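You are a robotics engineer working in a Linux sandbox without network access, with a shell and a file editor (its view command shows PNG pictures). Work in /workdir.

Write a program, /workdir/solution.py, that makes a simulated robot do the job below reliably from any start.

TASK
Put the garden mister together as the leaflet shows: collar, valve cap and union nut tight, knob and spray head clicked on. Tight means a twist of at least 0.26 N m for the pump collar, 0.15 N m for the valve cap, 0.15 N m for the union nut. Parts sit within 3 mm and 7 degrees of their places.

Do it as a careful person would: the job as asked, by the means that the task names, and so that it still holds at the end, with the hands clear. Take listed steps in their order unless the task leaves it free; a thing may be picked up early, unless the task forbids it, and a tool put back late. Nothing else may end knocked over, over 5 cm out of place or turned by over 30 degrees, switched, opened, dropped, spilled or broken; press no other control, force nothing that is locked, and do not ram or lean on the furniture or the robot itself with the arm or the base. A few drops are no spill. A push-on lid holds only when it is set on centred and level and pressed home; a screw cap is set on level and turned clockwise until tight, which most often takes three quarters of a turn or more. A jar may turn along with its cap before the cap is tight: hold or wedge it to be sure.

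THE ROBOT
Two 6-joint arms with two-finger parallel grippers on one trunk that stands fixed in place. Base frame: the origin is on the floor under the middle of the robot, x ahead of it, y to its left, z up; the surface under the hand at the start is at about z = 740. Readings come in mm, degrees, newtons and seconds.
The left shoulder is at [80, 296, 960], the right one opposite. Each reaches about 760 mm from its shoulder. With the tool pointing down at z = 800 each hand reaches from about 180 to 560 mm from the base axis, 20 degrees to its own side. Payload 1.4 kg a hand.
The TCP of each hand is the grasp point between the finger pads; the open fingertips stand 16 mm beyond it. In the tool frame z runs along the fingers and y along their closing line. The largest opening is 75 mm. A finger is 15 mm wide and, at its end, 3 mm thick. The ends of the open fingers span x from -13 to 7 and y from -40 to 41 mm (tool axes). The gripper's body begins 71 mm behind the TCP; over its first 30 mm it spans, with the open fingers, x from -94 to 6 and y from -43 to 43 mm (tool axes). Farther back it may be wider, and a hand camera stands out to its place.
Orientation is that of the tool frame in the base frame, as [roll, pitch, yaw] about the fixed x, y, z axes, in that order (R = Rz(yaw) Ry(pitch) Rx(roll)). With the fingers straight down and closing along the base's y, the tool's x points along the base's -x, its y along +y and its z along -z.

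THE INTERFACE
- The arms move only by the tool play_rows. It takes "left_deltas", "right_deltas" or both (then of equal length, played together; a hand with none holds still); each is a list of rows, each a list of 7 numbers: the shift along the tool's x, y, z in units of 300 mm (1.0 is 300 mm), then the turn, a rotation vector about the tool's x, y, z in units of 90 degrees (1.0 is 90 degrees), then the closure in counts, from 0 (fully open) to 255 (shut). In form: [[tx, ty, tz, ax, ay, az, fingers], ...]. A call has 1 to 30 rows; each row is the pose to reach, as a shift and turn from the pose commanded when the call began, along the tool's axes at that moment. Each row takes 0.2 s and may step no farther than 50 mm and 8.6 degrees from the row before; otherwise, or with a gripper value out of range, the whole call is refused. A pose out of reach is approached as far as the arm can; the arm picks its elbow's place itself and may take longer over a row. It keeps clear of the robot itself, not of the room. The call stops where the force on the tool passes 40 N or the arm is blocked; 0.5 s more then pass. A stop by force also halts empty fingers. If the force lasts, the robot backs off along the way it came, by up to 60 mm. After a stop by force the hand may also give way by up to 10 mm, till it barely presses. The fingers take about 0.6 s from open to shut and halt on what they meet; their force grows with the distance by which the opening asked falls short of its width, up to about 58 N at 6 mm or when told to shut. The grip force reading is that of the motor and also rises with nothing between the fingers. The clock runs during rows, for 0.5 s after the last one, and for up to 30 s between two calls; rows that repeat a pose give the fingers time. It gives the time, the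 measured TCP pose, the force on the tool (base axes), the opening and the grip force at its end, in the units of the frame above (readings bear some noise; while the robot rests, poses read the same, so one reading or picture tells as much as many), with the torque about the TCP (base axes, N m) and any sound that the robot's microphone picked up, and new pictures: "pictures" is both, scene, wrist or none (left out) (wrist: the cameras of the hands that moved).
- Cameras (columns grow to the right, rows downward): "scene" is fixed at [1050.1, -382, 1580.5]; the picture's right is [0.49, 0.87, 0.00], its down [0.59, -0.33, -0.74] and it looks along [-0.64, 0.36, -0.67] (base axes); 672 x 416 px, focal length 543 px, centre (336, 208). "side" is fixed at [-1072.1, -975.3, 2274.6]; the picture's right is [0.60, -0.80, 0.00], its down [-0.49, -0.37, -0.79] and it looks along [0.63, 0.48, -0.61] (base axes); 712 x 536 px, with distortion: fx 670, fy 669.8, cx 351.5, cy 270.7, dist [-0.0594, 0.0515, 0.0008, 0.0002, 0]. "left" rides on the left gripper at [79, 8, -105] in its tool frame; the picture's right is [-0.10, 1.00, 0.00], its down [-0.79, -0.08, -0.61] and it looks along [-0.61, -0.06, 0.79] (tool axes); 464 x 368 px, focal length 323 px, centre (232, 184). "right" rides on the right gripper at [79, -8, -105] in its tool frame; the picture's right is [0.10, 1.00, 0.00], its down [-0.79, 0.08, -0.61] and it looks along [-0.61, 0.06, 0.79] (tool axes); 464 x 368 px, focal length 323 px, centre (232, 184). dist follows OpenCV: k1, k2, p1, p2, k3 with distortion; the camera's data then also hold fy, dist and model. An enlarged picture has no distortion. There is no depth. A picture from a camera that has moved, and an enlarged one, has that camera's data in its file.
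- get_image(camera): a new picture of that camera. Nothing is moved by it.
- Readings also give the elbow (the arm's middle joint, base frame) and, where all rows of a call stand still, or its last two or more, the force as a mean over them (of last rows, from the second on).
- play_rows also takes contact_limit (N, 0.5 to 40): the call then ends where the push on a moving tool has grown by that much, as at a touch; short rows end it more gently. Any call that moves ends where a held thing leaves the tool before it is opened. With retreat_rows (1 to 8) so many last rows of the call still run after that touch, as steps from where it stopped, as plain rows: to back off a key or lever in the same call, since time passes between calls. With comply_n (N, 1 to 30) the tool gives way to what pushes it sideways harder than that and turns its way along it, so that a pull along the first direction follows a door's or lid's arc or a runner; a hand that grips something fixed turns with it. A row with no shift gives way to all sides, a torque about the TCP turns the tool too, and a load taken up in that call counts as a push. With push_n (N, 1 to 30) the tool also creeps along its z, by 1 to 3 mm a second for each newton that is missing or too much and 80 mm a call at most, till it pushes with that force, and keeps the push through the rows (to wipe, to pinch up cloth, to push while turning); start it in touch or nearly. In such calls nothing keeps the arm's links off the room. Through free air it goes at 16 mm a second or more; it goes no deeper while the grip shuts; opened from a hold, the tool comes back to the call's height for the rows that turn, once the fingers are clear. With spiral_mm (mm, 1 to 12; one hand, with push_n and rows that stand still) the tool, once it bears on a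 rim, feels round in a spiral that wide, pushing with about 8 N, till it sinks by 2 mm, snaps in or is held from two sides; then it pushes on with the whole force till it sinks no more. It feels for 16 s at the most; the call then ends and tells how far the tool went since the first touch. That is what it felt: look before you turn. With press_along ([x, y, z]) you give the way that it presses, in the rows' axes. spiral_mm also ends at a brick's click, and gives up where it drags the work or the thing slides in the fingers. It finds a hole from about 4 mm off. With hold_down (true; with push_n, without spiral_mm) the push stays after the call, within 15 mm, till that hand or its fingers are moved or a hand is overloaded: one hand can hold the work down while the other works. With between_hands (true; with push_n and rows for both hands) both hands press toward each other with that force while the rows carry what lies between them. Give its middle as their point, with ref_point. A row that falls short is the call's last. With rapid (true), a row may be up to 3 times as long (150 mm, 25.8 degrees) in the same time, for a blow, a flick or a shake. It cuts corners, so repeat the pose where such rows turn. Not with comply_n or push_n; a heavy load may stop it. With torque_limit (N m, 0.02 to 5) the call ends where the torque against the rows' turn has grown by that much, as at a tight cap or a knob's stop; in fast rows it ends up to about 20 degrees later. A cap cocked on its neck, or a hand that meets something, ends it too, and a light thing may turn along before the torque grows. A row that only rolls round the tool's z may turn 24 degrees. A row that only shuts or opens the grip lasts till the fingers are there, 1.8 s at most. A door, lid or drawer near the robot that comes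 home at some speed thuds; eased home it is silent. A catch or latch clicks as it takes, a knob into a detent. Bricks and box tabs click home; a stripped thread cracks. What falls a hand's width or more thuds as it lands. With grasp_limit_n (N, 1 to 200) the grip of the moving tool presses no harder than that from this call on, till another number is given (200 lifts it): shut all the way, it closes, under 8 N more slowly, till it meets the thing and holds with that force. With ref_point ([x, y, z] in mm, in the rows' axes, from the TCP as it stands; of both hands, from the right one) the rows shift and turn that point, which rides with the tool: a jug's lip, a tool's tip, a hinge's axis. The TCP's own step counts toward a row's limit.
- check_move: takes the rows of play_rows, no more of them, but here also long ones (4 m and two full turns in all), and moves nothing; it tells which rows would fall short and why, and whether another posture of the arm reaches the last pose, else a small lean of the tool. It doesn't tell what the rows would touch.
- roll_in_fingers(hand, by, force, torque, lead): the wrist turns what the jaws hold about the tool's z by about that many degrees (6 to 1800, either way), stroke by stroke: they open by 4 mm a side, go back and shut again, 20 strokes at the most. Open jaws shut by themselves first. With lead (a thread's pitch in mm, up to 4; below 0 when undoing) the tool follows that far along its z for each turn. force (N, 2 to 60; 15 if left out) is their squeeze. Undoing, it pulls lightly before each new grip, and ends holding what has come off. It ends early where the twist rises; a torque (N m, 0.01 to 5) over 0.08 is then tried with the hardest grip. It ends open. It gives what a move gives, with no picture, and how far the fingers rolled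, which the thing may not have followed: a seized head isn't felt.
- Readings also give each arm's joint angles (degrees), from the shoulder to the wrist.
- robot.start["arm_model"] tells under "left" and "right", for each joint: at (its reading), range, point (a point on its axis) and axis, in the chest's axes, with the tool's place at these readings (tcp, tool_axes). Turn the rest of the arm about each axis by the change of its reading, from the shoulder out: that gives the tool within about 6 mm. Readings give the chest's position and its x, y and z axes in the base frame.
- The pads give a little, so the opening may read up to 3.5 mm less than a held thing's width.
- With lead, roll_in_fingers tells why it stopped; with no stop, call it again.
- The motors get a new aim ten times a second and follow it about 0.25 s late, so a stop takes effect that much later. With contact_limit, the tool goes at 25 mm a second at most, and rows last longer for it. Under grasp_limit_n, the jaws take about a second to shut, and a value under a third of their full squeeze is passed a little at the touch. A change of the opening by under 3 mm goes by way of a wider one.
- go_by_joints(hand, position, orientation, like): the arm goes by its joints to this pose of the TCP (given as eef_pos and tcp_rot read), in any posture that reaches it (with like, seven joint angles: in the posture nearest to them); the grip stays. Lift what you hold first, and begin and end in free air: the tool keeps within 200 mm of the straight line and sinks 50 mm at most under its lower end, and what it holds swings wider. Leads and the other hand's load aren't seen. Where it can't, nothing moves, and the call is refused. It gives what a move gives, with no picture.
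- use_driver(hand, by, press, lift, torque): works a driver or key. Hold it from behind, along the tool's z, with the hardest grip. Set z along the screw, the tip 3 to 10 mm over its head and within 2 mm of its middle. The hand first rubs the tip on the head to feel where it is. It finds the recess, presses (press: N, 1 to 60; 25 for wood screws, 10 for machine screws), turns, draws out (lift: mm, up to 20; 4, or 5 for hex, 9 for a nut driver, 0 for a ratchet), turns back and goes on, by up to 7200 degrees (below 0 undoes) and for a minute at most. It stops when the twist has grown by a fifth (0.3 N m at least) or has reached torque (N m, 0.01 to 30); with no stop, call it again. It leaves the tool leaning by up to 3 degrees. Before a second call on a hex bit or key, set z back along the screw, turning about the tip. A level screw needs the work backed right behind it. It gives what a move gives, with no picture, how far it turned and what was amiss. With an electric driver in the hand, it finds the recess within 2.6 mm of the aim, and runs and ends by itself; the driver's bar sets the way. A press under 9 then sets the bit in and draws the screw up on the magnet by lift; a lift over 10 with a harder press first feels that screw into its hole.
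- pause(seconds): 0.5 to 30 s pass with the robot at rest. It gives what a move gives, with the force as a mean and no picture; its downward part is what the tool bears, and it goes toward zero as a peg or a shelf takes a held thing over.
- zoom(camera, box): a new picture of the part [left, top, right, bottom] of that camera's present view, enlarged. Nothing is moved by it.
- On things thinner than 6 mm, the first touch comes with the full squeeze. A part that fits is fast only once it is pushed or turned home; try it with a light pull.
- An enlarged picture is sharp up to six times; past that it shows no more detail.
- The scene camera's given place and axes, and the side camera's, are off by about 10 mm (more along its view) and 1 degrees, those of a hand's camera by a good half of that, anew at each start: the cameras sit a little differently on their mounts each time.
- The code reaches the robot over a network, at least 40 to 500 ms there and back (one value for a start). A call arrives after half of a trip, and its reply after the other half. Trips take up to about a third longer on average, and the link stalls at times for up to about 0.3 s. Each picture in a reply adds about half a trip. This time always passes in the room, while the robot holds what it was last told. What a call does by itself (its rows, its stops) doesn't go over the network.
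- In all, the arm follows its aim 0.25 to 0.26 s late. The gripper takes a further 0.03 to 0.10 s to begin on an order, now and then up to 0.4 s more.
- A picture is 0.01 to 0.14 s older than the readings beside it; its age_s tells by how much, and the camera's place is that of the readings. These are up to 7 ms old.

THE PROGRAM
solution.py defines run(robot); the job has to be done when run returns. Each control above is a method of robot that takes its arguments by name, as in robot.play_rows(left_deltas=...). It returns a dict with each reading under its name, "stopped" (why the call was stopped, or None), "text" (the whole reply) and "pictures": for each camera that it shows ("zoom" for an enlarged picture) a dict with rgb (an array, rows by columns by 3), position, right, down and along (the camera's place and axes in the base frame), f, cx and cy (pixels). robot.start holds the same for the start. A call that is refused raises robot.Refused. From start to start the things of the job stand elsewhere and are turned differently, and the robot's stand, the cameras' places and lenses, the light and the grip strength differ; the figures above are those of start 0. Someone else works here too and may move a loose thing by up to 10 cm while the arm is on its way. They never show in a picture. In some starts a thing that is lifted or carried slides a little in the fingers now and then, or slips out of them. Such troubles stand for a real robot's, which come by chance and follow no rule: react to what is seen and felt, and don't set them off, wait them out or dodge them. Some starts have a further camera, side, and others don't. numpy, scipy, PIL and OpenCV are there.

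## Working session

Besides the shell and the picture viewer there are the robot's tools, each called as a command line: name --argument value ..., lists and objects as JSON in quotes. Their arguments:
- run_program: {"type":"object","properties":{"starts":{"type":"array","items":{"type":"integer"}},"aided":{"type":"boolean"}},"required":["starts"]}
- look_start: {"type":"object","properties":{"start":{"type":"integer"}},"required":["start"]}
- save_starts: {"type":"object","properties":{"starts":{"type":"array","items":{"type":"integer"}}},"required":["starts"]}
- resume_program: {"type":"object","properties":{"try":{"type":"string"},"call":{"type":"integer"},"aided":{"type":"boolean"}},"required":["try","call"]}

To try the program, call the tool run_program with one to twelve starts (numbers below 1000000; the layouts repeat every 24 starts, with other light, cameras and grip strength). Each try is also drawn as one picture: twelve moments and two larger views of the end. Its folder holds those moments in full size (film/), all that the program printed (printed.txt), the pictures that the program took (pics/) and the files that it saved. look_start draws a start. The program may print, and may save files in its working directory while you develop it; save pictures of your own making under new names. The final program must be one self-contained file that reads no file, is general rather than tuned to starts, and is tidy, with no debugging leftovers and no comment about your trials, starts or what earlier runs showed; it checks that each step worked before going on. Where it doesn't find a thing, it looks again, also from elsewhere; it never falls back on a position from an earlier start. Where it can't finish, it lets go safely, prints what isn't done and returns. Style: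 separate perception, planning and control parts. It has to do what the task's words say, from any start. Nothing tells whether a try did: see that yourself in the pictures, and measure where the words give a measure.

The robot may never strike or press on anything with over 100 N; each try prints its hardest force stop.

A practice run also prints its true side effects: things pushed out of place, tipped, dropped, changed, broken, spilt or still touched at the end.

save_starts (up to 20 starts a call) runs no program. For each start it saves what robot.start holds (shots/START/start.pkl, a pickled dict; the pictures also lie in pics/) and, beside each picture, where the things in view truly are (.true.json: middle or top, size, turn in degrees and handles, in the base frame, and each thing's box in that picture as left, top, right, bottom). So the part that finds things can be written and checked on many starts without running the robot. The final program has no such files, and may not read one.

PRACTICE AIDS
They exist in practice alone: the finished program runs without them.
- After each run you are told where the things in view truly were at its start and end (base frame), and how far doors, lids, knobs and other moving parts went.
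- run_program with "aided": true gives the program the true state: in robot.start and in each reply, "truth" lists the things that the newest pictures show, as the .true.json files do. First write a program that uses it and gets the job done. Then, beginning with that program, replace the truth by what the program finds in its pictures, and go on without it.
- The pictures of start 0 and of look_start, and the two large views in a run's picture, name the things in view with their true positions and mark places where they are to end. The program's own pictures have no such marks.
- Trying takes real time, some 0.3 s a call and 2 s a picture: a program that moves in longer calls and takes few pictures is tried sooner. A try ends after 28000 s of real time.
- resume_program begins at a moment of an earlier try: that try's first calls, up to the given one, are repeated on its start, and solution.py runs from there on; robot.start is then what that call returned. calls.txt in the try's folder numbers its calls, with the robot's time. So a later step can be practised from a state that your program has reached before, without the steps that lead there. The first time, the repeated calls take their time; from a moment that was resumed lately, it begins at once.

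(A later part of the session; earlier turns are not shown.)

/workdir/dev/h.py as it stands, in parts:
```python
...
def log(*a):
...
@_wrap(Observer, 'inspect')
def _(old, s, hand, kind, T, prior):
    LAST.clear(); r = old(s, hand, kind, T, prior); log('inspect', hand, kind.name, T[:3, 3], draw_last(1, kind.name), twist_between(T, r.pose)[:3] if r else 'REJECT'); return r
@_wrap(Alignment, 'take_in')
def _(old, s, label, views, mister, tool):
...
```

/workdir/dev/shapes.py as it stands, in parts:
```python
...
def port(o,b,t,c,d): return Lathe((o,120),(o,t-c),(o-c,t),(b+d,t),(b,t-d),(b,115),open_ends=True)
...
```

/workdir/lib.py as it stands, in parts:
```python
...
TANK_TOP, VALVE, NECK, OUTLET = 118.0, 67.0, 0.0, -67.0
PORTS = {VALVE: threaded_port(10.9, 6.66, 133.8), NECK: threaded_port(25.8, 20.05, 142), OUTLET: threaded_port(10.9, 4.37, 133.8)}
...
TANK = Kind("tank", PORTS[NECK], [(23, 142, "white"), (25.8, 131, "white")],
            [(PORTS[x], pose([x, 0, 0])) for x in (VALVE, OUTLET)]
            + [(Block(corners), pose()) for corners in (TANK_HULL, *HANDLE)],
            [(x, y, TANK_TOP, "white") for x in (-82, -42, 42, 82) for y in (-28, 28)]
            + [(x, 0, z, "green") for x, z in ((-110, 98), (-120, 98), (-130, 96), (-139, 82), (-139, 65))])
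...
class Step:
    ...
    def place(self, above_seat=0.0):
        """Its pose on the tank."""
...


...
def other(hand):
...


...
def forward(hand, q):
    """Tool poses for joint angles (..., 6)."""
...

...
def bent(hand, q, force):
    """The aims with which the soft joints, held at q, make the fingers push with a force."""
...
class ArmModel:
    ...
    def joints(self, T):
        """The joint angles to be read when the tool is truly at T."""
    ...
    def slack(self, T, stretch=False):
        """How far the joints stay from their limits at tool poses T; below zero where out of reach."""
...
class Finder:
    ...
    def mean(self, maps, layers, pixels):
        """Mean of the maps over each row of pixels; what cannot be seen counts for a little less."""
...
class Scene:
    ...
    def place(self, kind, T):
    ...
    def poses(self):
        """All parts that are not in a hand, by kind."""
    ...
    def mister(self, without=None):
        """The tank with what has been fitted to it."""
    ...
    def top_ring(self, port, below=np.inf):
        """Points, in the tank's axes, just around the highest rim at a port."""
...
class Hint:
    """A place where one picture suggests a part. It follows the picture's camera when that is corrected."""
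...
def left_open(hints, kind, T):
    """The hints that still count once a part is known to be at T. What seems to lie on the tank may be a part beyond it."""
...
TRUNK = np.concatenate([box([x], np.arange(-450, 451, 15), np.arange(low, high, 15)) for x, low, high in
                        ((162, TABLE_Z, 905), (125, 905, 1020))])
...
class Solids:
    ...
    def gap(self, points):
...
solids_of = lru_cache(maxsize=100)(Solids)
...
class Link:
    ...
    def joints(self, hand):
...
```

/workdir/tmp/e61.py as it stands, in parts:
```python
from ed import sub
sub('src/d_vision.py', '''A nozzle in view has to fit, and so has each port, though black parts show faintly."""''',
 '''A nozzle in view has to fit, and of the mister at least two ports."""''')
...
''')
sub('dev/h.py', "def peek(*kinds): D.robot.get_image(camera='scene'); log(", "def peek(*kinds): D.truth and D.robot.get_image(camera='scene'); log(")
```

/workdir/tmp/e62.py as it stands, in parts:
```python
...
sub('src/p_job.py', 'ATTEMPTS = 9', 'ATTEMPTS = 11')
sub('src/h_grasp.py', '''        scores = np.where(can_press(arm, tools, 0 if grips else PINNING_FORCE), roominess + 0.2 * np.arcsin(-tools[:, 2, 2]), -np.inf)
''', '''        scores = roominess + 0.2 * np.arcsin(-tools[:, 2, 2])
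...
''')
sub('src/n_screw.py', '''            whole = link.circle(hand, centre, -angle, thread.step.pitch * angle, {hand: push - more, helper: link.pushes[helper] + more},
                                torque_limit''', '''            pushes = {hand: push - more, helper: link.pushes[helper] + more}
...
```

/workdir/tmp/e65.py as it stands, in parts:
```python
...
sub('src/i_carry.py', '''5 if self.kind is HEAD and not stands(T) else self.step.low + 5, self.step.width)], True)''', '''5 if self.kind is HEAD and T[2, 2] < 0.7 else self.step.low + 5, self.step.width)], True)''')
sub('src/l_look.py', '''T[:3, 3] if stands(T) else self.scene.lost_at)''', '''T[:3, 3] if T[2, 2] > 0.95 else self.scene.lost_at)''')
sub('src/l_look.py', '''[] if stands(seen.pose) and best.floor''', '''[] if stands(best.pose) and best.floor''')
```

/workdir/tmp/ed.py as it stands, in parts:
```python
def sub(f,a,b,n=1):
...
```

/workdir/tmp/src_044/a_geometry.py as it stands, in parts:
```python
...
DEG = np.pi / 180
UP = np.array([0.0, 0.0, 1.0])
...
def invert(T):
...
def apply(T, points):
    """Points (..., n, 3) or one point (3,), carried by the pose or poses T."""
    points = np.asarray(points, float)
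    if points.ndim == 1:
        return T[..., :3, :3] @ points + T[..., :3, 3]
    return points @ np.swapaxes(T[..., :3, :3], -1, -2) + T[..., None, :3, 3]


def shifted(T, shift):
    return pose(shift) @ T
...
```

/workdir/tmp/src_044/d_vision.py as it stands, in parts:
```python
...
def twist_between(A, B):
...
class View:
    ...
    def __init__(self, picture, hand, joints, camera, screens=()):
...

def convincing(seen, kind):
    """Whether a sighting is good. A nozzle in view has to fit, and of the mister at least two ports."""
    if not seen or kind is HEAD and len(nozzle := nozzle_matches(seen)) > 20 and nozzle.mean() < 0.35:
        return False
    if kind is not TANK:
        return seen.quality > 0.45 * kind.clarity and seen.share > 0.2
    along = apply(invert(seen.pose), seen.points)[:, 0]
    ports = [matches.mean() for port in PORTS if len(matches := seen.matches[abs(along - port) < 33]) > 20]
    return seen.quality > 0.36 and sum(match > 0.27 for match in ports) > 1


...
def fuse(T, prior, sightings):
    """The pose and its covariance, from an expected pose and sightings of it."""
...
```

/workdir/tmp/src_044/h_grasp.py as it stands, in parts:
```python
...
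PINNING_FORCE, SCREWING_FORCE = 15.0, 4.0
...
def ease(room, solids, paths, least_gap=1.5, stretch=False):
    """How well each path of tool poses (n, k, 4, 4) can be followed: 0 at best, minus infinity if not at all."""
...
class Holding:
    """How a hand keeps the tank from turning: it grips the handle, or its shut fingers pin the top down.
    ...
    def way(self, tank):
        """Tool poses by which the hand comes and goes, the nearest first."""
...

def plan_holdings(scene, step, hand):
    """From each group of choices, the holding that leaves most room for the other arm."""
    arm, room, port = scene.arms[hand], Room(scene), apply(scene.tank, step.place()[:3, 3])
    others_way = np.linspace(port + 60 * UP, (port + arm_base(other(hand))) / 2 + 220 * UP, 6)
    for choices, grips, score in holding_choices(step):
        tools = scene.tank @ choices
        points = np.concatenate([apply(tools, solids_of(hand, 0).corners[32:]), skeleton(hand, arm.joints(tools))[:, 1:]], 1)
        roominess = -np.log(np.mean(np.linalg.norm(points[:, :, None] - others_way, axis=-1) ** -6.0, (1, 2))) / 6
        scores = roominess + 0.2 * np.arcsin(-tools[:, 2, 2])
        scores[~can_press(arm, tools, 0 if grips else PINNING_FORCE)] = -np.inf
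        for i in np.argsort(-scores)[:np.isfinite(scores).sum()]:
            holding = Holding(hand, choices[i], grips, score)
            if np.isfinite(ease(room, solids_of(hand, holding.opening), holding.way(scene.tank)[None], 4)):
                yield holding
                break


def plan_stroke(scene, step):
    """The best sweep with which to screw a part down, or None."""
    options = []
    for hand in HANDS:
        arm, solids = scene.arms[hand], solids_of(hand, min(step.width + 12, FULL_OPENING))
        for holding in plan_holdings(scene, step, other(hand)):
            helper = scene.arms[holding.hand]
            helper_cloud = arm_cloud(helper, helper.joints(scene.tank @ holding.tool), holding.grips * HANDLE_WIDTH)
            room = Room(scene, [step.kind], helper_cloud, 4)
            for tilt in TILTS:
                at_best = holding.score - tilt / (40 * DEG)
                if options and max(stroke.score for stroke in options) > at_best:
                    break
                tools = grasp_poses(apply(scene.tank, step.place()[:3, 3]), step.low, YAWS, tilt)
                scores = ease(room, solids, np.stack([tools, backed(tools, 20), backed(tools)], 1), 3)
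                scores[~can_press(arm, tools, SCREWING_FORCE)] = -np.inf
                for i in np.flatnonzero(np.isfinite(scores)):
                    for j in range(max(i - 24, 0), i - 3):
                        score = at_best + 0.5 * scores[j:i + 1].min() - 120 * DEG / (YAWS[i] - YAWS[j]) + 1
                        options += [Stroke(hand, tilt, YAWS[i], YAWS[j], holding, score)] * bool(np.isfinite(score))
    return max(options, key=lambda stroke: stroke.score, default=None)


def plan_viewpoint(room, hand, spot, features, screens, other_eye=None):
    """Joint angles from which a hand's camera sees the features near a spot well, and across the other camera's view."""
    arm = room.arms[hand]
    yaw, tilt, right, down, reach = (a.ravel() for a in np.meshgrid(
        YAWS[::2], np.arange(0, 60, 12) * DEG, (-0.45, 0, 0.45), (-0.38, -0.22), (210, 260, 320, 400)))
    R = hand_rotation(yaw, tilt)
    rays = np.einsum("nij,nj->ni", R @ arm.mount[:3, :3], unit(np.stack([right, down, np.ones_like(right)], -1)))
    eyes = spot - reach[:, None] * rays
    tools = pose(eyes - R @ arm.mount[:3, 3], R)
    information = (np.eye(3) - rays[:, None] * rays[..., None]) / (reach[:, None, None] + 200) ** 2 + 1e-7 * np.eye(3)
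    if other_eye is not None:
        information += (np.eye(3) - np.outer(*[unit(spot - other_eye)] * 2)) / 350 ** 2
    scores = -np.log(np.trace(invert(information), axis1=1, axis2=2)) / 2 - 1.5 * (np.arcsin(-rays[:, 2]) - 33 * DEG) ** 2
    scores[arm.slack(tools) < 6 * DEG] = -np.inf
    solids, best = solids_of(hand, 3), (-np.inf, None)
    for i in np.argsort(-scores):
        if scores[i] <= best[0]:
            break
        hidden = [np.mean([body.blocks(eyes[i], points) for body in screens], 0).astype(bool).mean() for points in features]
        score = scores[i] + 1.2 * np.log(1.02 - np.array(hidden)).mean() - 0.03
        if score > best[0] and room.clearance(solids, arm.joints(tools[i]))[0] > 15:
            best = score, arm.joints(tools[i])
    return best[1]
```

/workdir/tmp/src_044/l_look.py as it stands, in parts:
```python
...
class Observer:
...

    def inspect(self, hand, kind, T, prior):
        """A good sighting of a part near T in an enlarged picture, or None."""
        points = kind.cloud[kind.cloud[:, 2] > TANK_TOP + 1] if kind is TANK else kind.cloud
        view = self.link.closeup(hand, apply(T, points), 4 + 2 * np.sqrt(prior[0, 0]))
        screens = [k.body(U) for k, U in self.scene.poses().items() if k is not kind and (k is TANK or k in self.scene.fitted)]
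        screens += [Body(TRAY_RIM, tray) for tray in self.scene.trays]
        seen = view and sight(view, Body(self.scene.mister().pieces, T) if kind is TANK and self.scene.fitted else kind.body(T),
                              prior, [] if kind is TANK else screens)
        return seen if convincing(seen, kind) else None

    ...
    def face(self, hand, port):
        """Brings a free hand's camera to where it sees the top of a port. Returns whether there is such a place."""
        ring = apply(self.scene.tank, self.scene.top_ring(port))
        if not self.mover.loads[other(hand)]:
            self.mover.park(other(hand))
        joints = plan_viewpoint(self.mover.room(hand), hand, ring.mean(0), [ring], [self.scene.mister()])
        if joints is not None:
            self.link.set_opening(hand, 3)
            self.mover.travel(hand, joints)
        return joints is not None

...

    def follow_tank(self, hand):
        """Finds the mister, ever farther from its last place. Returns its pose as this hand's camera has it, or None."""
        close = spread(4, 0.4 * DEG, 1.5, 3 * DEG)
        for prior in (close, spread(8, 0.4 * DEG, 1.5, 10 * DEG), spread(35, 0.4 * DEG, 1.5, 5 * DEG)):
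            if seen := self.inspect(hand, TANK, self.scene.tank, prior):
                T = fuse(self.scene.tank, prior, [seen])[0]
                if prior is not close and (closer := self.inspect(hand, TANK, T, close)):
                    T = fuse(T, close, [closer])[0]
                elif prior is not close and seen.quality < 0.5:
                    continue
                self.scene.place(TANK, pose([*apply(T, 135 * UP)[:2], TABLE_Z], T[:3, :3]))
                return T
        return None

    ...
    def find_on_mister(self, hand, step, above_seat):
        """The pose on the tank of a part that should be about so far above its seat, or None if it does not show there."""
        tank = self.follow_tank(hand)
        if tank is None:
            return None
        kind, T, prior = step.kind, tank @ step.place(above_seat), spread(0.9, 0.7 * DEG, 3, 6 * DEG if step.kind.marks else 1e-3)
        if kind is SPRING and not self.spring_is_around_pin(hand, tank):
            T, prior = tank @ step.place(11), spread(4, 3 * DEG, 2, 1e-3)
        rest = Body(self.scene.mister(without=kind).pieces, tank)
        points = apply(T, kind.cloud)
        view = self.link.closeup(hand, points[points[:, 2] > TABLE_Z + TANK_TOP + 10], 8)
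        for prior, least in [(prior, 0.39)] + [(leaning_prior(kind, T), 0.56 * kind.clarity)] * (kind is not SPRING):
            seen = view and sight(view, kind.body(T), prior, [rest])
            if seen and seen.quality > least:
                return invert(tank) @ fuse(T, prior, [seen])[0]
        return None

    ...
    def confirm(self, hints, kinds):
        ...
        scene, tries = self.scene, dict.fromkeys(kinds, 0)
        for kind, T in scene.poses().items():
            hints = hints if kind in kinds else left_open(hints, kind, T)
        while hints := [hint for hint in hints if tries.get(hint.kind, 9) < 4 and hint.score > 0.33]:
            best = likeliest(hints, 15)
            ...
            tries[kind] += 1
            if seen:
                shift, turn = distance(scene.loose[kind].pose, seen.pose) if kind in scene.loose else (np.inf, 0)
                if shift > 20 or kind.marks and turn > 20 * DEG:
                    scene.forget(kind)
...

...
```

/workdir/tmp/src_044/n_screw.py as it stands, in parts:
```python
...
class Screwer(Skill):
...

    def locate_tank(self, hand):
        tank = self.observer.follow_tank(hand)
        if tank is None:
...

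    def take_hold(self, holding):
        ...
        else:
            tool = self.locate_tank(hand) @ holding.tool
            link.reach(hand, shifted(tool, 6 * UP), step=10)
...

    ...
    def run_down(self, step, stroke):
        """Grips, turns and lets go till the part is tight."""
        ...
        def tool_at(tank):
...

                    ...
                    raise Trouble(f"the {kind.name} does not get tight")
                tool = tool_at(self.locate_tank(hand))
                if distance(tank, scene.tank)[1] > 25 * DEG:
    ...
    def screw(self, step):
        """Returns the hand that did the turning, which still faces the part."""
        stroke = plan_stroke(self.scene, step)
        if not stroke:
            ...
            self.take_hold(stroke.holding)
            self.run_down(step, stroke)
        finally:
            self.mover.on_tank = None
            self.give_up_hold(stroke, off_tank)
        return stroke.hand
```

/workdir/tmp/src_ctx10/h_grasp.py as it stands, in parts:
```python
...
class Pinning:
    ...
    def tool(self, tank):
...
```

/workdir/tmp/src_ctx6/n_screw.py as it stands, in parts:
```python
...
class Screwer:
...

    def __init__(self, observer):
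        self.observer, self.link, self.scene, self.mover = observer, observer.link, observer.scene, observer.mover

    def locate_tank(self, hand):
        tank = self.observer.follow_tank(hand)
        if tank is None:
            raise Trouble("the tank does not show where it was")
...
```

```bash
cd /workdir/tmp && grep -n "def distance" -A4 ../src/a_geometry.py; python3 - <<'E'
from ed import sub
# tank sighting by a single port
sub('src/d_vision.py','''def convincing(seen, kind):
    """Whether a sighting is good. A nozzle in view has to fit, and of the mister at least two ports."""
''','''def port_match(seen, port):
    """How well a port of the mister is matched, with what is on it."""
    matches = seen.matches[abs(apply(invert(seen.pose), seen.points)[:, 0] - port) < 33]
    return matches.mean() if len(matches) > 20 else 0


def convincing(seen, kind, port=None):
    """Whether a sighting is good. A nozzle in view has to fit, and of the mister the given port or else at least two."""
''')
sub('src/d_vision.py','''    along = apply(invert(seen.pose), seen.points)[:, 0]
    ports = [matches.mean() for port in PORTS if len(matches := seen.matches[abs(along - port) < 33]) > 20]
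    return seen.quality > 0.36 and sum(match > 0.27 for match in ports) > 1
''','''    if port is not None:
        return seen.quality > 0.36 and port_match(seen, port) > 0.48
    return seen.quality > 0.36 and sum(port_match(seen, port) > 0.27 for port in PORTS) > 1
''')
sub('src/l_look.py','''    def inspect(self, hand, kind, T, prior):''','''    def inspect(self, hand, kind, T, prior, port=None):''')
sub('src/l_look.py','''        return seen if convincing(seen, kind) else None''','''        return seen if convincing(seen, kind, port) else None''')
sub('src/l_look.py','''    def follow_tank(self, hand):
        """Finds the mister, ever farther from its last place. Returns its pose as this hand's camera has it, or None."""
''','''    def follow_tank(self, hand, port=None):
        """Finds the mister, ever farther from its last place. Returns its pose as this hand's camera has it, or None.

        For work at a port, it will do at last if that alone shows where it was.
        """
''')
sub('src/l_look.py','''                return T
        return None

    def spring''','''                return T
        seen = port is not None and self.inspect(hand, TANK, self.scene.tank, close, port)
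        return fuse(self.scene.tank, close, [seen])[0] if seen else None

    def spring''')
sub('src/l_look.py','''        tank = self.follow_tank(hand)
''','''        tank = self.follow_tank(hand, step.port)
''')
sub('src/l_look.py','''        """Brings a free hand's camera to where it sees the top of a port. Returns whether there is such a place."""
        ring = apply(self.scene.tank, self.scene.top_ring(port))
''','''        """Brings a free hand's camera to where it sees the ports, one above all. Returns whether there is such a place."""
        scene = self.scene
        rings = [apply(scene.tank, scene.top_ring(*top)) for top in [*product([port, *PORTS], [175]), (port,)]]
''')
sub('src/l_look.py','''hand, ring.mean(0), [ring], [self.scene.mister()])''','''hand, apply(scene.tank, [port / 2, 0, 140]), rings, [scene.mister()])''')
sub('src/h_grasp.py','''    scores[arm.slack(tools) < 6 * DEG] = -np.inf
    solids, best''','''    scores[arm.slack(tools) < 6 * DEG] = -np.inf
    for points in features:
        local = (points - eyes[:, None]) @ (R @ arm.mount[:3, :3])
        aside, down = abs(local[..., 0] / local[..., 2]), local[..., 1] / local[..., 2]
        in_picture = (aside < 0.66) & (abs(down) < 0.52) & (down < aside - 0.06)  # and not behind the fingers
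        scores += 1.2 * np.log(0.02 + 0.98 * in_picture.mean(1)) / len(features)
    solids, best''')
# holdings
sub('src/h_grasp.py','''def plan_holdings(scene, step, hand):
    """From each group of choices, the holding that leaves most room for the other arm."""''','''def clears_trunk(arm, tool, force):
    """Whether the aim with which a tool presses down is clear of the robot's body, as the robot demands."""
    aim = forward(arm.hand, bent(arm.hand, arm.joints(tool), -force * UP))
    return solids_of(arm.hand, 0).gap(apply(invert(aim), TRUNK)) > 8


def plan_holdings(scene, step, hand, failures):
    """From each group of choices, the holding that leaves most room for the other arm and is unlike those that failed."""''')
sub('src/h_grasp.py','''        scores = roominess + 0.2 * np.arcsin(-tools[:, 2, 2])
''','''        likeness = sum(((abs(twist_between(failed.tool, choices)) < [40] * 3 + [13 * DEG] * 3).all(1)
                        for failed in failures if failed.hand == hand), np.zeros(len(choices)))
        scores = roominess + 0.2 * np.arcsin(-tools[:, 2, 2]) - likeness
''')
sub('src/h_grasp.py','''            holding = Holding(hand, choices[i], grips, score)
            if np.isfinite(ease(room, solids_of(hand, holding.opening), holding.way(scene.tank)[None], 4)):
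''','''            holding = Holding(hand, choices[i], grips, score - likeness[i])
            if (grips or clears_trunk(arm, tools[i], PINNING_FORCE)) and np.isfinite(
                    ease(room, solids_of(hand, holding.opening), holding.way(scene.tank)[None], 4)):
''')
sub('src/h_grasp.py','''def plan_stroke(scene, step):''','''def plan_stroke(scene, step, failures):''')
sub('src/h_grasp.py','''plan_holdings(scene, step, other(hand))''','''plan_holdings(scene, step, other(hand), failures)''')
sub('src/n_screw.py','''    def locate_tank(self, hand):
        tank = self.observer.follow_tank(hand)''','''    def __init__(self, observer):
        super().__init__(observer)
        self.failures = []  # holdings with which the work could not be finished

    def locate_tank(self, hand, port):
        tank = self.observer.follow_tank(hand, port)''')
sub('src/n_screw.py','''self.locate_tank(hand) @ holding.tool''','''self.locate_tank(hand, VALVE if holding.tool[0, 3] > 0 else OUTLET) @ holding.tool''')
sub('src/n_screw.py','''tool_at(self.locate_tank(hand))''','''tool_at(self.locate_tank(hand, step.port))''')
sub('src/n_screw.py','''plan_stroke(self.scene, step)''','''plan_stroke(self.scene, step, self.failures)''')
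sub('src/n_screw.py','''            self.run_down(step, stroke)
        finally:''','''            self.run_down(step, stroke)
        except Trouble:
            self.failures.append(stroke.holding)
            raise
        finally:''')
# false finds on known parts
sub('src/l_look.py','''        for kind, T in scene.poses().items():
            hints = hints if kind in kinds else left_open(hints, kind, T)
        while hints := [hint for hint in hints if tries.get(hint.kind, 9) < 4 and hint.score > 0.33]:''','''
        def still_open(hints):
            """Those not explained by a part whose place is known. What is on a lost tank is lost with it."""
            for kind, T in scene.poses().items():
                hints = hints if kind in tries or TANK in tries and kind in scene.fitted else left_open(hints, kind, T)
            return hints

        hints = still_open(hints)
        while hints := [hint for hint in hints if tries.get(hint.kind, 9) < 4 and hint.score > 0.33]:''')
sub('src/l_look.py','''            if seen:
                shift, turn''','''            if seen and still_open([Hint(kind, seen.quality, seen.view, seen.pose)]):
                shift, turn''')
sub('dev/h.py','''def _(old, s, hand, kind, T, prior):
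    LAST.clear(); r = old(s, hand, kind, T, prior);''','''def _(old, s, hand, kind, T, prior, port=None):
    LAST.clear(); r = old(s, hand, kind, T, prior, port);''')
E
cd ..; ./build.sh dev/h.py; tmp/L.sh 044 41 92 244 110 | grep -E "feel|WATCH|TROUBLE|load"; grep -h "feel sink" runs/044_*/log.txt | awk '{n[$4]++; if ($6>=3) m[$4]++} END {for (k in n) print k, n[k], m[k]+0}' | sort -n | tr '\n' ';'
```

```text
118:def distance(A, B):
119-    """Shift and turn between two poses."""
120-    return np.linalg.norm(A[:3, 3] - B[:3, 3]), np.linalg.norm(rotation_vector(A[:3, :3].T @ B[:3, :3]))
121-
122-
[104] load valve spring 0.59/0.8 0.61/0.8 [-0.9 -0.1 -0.1] [ 0.1 2.5 -0.1] w 12.0 true ()
[106] WATCH valve spring ['right', 'left'] None
[107] load valve spring 0.61/0.8 0.63/0.8 [ 0. 0.3 -0.1] [-0.2 2.2 0.2] w 12.0 true ()
[127] feel sink 149 short 1.5 doubt 0.43 F [0.2 0. 1. ] M [-0.01, 0.04, -0.03] w 12.0 g 11.6
[154] feel sink 129 short 3.5 doubt 0.41 F [1.2 0.1 0.8] M [0.01, 0.02, -0.01] w 12.0 g 11.2
[170] feel sink 129 short 3.5 doubt 0.49 F [0.7 0.2 0. ] M [0.01, -0.01, 0.04] w 12.0 g 11.0
[181] WATCH valve spring ['right', 'left'] 0.51
[192] TROUBLE the watching arm is in the way ()
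[198] load valve spring 0.60/0.8 0.64/0.8 [-0.4 -0. -0. ] [0. 1. 0.] w 12.0 true ()
[200] WATCH valve spring ['right', 'left'] None
[201] load valve spring 0.62/0.8 0.60/0.8 [0.1 0.1 0.2] [-0. 3.1 0. ] w 11.8 true ()
[211] feel sink 149 short 0.1 doubt 0.37 F [0.6 0. 0.6] M [-0.01, 0.0, -0.04] w 11.8 g 11.5
[238] feel sink 129 short 1.3 doubt 0.33 F [-1. -0.9 0.7] M [0.01, 0.07, -0.03] w 11.8 g 11.2
[239] feel sink 126 short -0.5 doubt 0.41 F [0.4 0.1 0.8] M [0.0, 0.03, -0.02] w 11.8 g 10.8
25 10 5;54 9 5;58 9 2;115 10 0;126 7 0;127 2 0;128 1 0;129 38 8;130 20 0;131 12 3;136 11 0;137 31 11;138 9 1;142 19 10;147 9 0;149 11 0;150 30 3;182 8 0;190 17 0;201 8 2;205 21 2;
```

```bash
cd /workdir; cat build.sh; wc -l src/*.py; ls tmp | tail -50; cat tmp/t63.py; diff -r src tmp/src_044 | head -400
```

```text
#!/bin/bash
# usage: build.sh [dev files appended]
cd /workdir; python3 - <<'PY'
import glob
open('lib.py','w').write('\n\n\n'.join(open(f).read().strip('\n') for f in sorted(glob.glob('src/*.py')))+'\n')
PY
cat lib.py "$@" > solution.py; python3 -m py_compile solution.py
   135 src/a_geometry.py
   307 src/b_parts.py
   144 src/c_arm.py
   286 src/d_vision.py
   179 src/e_detect.py
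   351 src/f_scene.py
   158 src/g_room.py
   178 src/h_grasp.py
   243 src/i_carry.py
   190 src/k_control.py
   303 src/l_look.py
   232 src/m_skills.py
   171 src/n_screw.py
   144 src/p_job.py
  3021 total
t21.py
t22.py
t23.py
t24.py
t3.py
t30.py
t31.py
t32.py
t33.py
t4.py
t40.py
t41.py
t42.py
t43.py
t44.py
t45.py
t46.py
t47.py
t48.py
t5.py
t50.py
t51.py
t52.py
t53.py
t54.py
t55.py
t56.py
t57.py
t58.py
t59.out
t59.py
t6.py
t60.py
t61.py
t62.py
t63.py
t7.py
t8.py
t9.py
v.png
v0.png
v2.png
z211.png
z295.png
z59.png
z61.png
z69.png
z71.png
z83.png
z95.png
from t45 import *
for d,ck,step in (('044_start42','pipe',STEPS[5]),('044_start43','bush',STEPS[10])):
    S=load(f'/workdir/runs/{d}/ck_{ck}.pkl').scene; S.loose.pop(step.kind,None); S.fitted[step.kind]=step.place(step.rest)
    s=plan_stroke(S,step); h=s.holding; arm=S.arms[h.hand]; T=S.tank@h.tool; q=arm.joints(T)
    print(d,h.hand,h.grips,h.score,s.score,T[:3,3],T[:3,2],q/DEG)
    for F in (0,15,30):
        b=bent(h.hand,q,-F*UP); U=forward(h.hand,b); print(F,U[:3,3],solids_of(h.hand,0).gap(apply(invert(U),TRUNK)),skeleton(h.hand,b).round().tolist(), apply(U,solids_of(h.hand,0).corners).min(0))
diff -r src/d_vision.py tmp/src_044/d_vision.py
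241,248c241,242
< def port_match(seen, port):
<     """How well a port of the mister is matched, with what is on it."""
<     matches = seen.matches[abs(apply(invert(seen.pose), seen.points)[:, 0] - port) < 33]
<     return matches.mean() if len(matches) > 20 else 0
< 
< 
< def convincing(seen, kind, port=None):
<     """Whether a sighting is good. A nozzle in view has to fit, and of the mister the given port or else at least two."""
---
> def convincing(seen, kind):
>     """Whether a sighting is good. A nozzle in view has to fit, and of the mister at least two ports."""
253,255c247,249
<     if port is not None:
<         return seen.quality > 0.36 and port_match(seen, port) > 0.48
<     return seen.quality > 0.36 and sum(port_match(seen, port) > 0.27 for port in PORTS) > 1
---
>     along = apply(invert(seen.pose), seen.points)[:, 0]
>     ports = [matches.mean() for port in PORTS if len(matches := seen.matches[abs(along - port) < 33]) > 20]
>     return seen.quality > 0.36 and sum(match > 0.27 for match in ports) > 1
diff -r src/h_grasp.py tmp/src_044/h_grasp.py
102,109c102,103
< def clears_trunk(arm, tool, force):
<     """Whether the aim with which a tool presses down is clear of the robot's body, as the robot demands."""
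<     aim = forward(arm.hand, bent(arm.hand, arm.joints(tool), -force * UP))
<     return solids_of(arm.hand, 0).gap(apply(invert(aim), TRUNK)) > 8
< 
< 
< def plan_holdings(scene, step, hand, failures):
<     """From each group of choices, the holding that leaves most room for the other arm and is unlike those that failed."""
---
> def plan_holdings(scene, step, hand):
>     """From each group of choices, the holding that leaves most room for the other arm."""
116,118c110
<         likeness = sum(((abs(twist_between(failed.tool, choices)) < [40] * 3 + [13 * DEG] * 3).all(1)
<                         for failed in failures if failed.hand == hand), np.zeros(len(choices)))
<         scores = roominess + 0.2 * np.arcsin(-tools[:, 2, 2]) - likeness
---
>         scores = roominess + 0.2 * np.arcsin(-tools[:, 2, 2])
121,123c113,114
<             holding = Holding(hand, choices[i], grips, score - likeness[i])
<             if (grips or clears_trunk(arm, tools[i], PINNING_FORCE)) and np.isfinite(
<                     ease(room, solids_of(hand, holding.opening), holding.way(scene.tank)[None], 4)):
---
>             holding = Holding(hand, choices[i], grips, score)
>             if np.isfinite(ease(room, solids_of(hand, holding.opening), holding.way(scene.tank)[None], 4)):
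128c119
< def plan_stroke(scene, step, failures):
---
> def plan_stroke(scene, step):
133c124
<         for holding in plan_holdings(scene, step, other(hand), failures):
---
>         for holding in plan_holdings(scene, step, other(hand)):
165,169d155
<     for points in features:
<         local = (points - eyes[:, None]) @ (R @ arm.mount[:3, :3])
<         aside, down = abs(local[..., 0] / local[..., 2]), local[..., 1] / local[..., 2]
<         in_picture = (aside < 0.66) & (abs(down) < 0.52) & (down < aside - 0.06)  # and not behind the fingers
<         scores += 1.2 * np.log(0.02 + 0.98 * in_picture.mean(1)) / len(features)
diff -r src/l_look.py tmp/src_044/l_look.py
106c106
<     def inspect(self, hand, kind, T, prior, port=None):
---
>     def inspect(self, hand, kind, T, prior):
114c114
<         return seen if convincing(seen, kind, port) else None
---
>         return seen if convincing(seen, kind) else None
151,153c151,152
<         """Brings a free hand's camera to where it sees the ports, one above all. Returns whether there is such a place."""
<         scene = self.scene
<         rings = [apply(scene.tank, scene.top_ring(*top)) for top in [*product([port, *PORTS], [175]), (port,)]]
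---
>         """Brings a free hand's camera to where it sees the top of a port. Returns whether there is such a place."""
>         ring = apply(self.scene.tank, self.scene.top_ring(port))
156c155
<         joints = plan_viewpoint(self.mover.room(hand), hand, apply(scene.tank, [port / 2, 0, 140]), rings, [scene.mister()])
---
>         joints = plan_viewpoint(self.mover.room(hand), hand, ring.mean(0), [ring], [self.scene.mister()])
168,172c167,168
<     def follow_tank(self, hand, port=None):
<         """Finds the mister, ever farther from its last place. Returns its pose as this hand's camera has it, or None.
< 
<         For work at a port, it will do at last if that alone shows where it was.
<         """
---
>     def follow_tank(self, hand):
>         """Finds the mister, ever farther from its last place. Returns its pose as this hand's camera has it, or None."""
183,184c179
<         seen = port is not None and self.inspect(hand, TANK, self.scene.tank, close, port)
<         return fuse(self.scene.tank, close, [seen])[0] if seen else None
---
>         return None
198c193
<         tank = self.follow_tank(hand, step.port)
---
>         tank = self.follow_tank(hand)
249,256c244,245
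< 
<         def still_open(hints):
<             """Those not explained by a part whose place is known. What is on a lost tank is lost with it."""
<             for kind, T in scene.poses().items():
<                 hints = hints if kind in tries or TANK in tries and kind in scene.fitted else left_open(hints, kind, T)
<             return hints
< 
<         hints = still_open(hints)
---
>         for kind, T in scene.poses().items():
>             hints = hints if kind in kinds else left_open(hints, kind, T)
264c253
<             if seen and still_open([Hint(kind, seen.quality, seen.view, seen.pose)]):
---
>             if seen:
diff -r src/n_screw.py tmp/src_044/n_screw.py
46,51c46,47
<     def __init__(self, observer):
<         super().__init__(observer)
<         self.failures = []  # holdings with which the work could not be finished
< 
<     def locate_tank(self, hand, port):
<         tank = self.observer.follow_tank(hand, port)
---
>     def locate_tank(self, hand):
>         tank = self.observer.follow_tank(hand)
62c58
<             tool = self.locate_tank(hand, VALVE if holding.tool[0, 3] > 0 else OUTLET) @ holding.tool
---
>             tool = self.locate_tank(hand) @ holding.tool
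134c130
<                 tool = tool_at(self.locate_tank(hand, step.port))
---
>                 tool = tool_at(self.locate_tank(hand))
154c150
<         stroke = plan_stroke(self.scene, step, self.failures)
---
>         stroke = plan_stroke(self.scene, step)
165,167d160
<         except Trouble:
<             self.failures.append(stroke.holding)
<             raise
```

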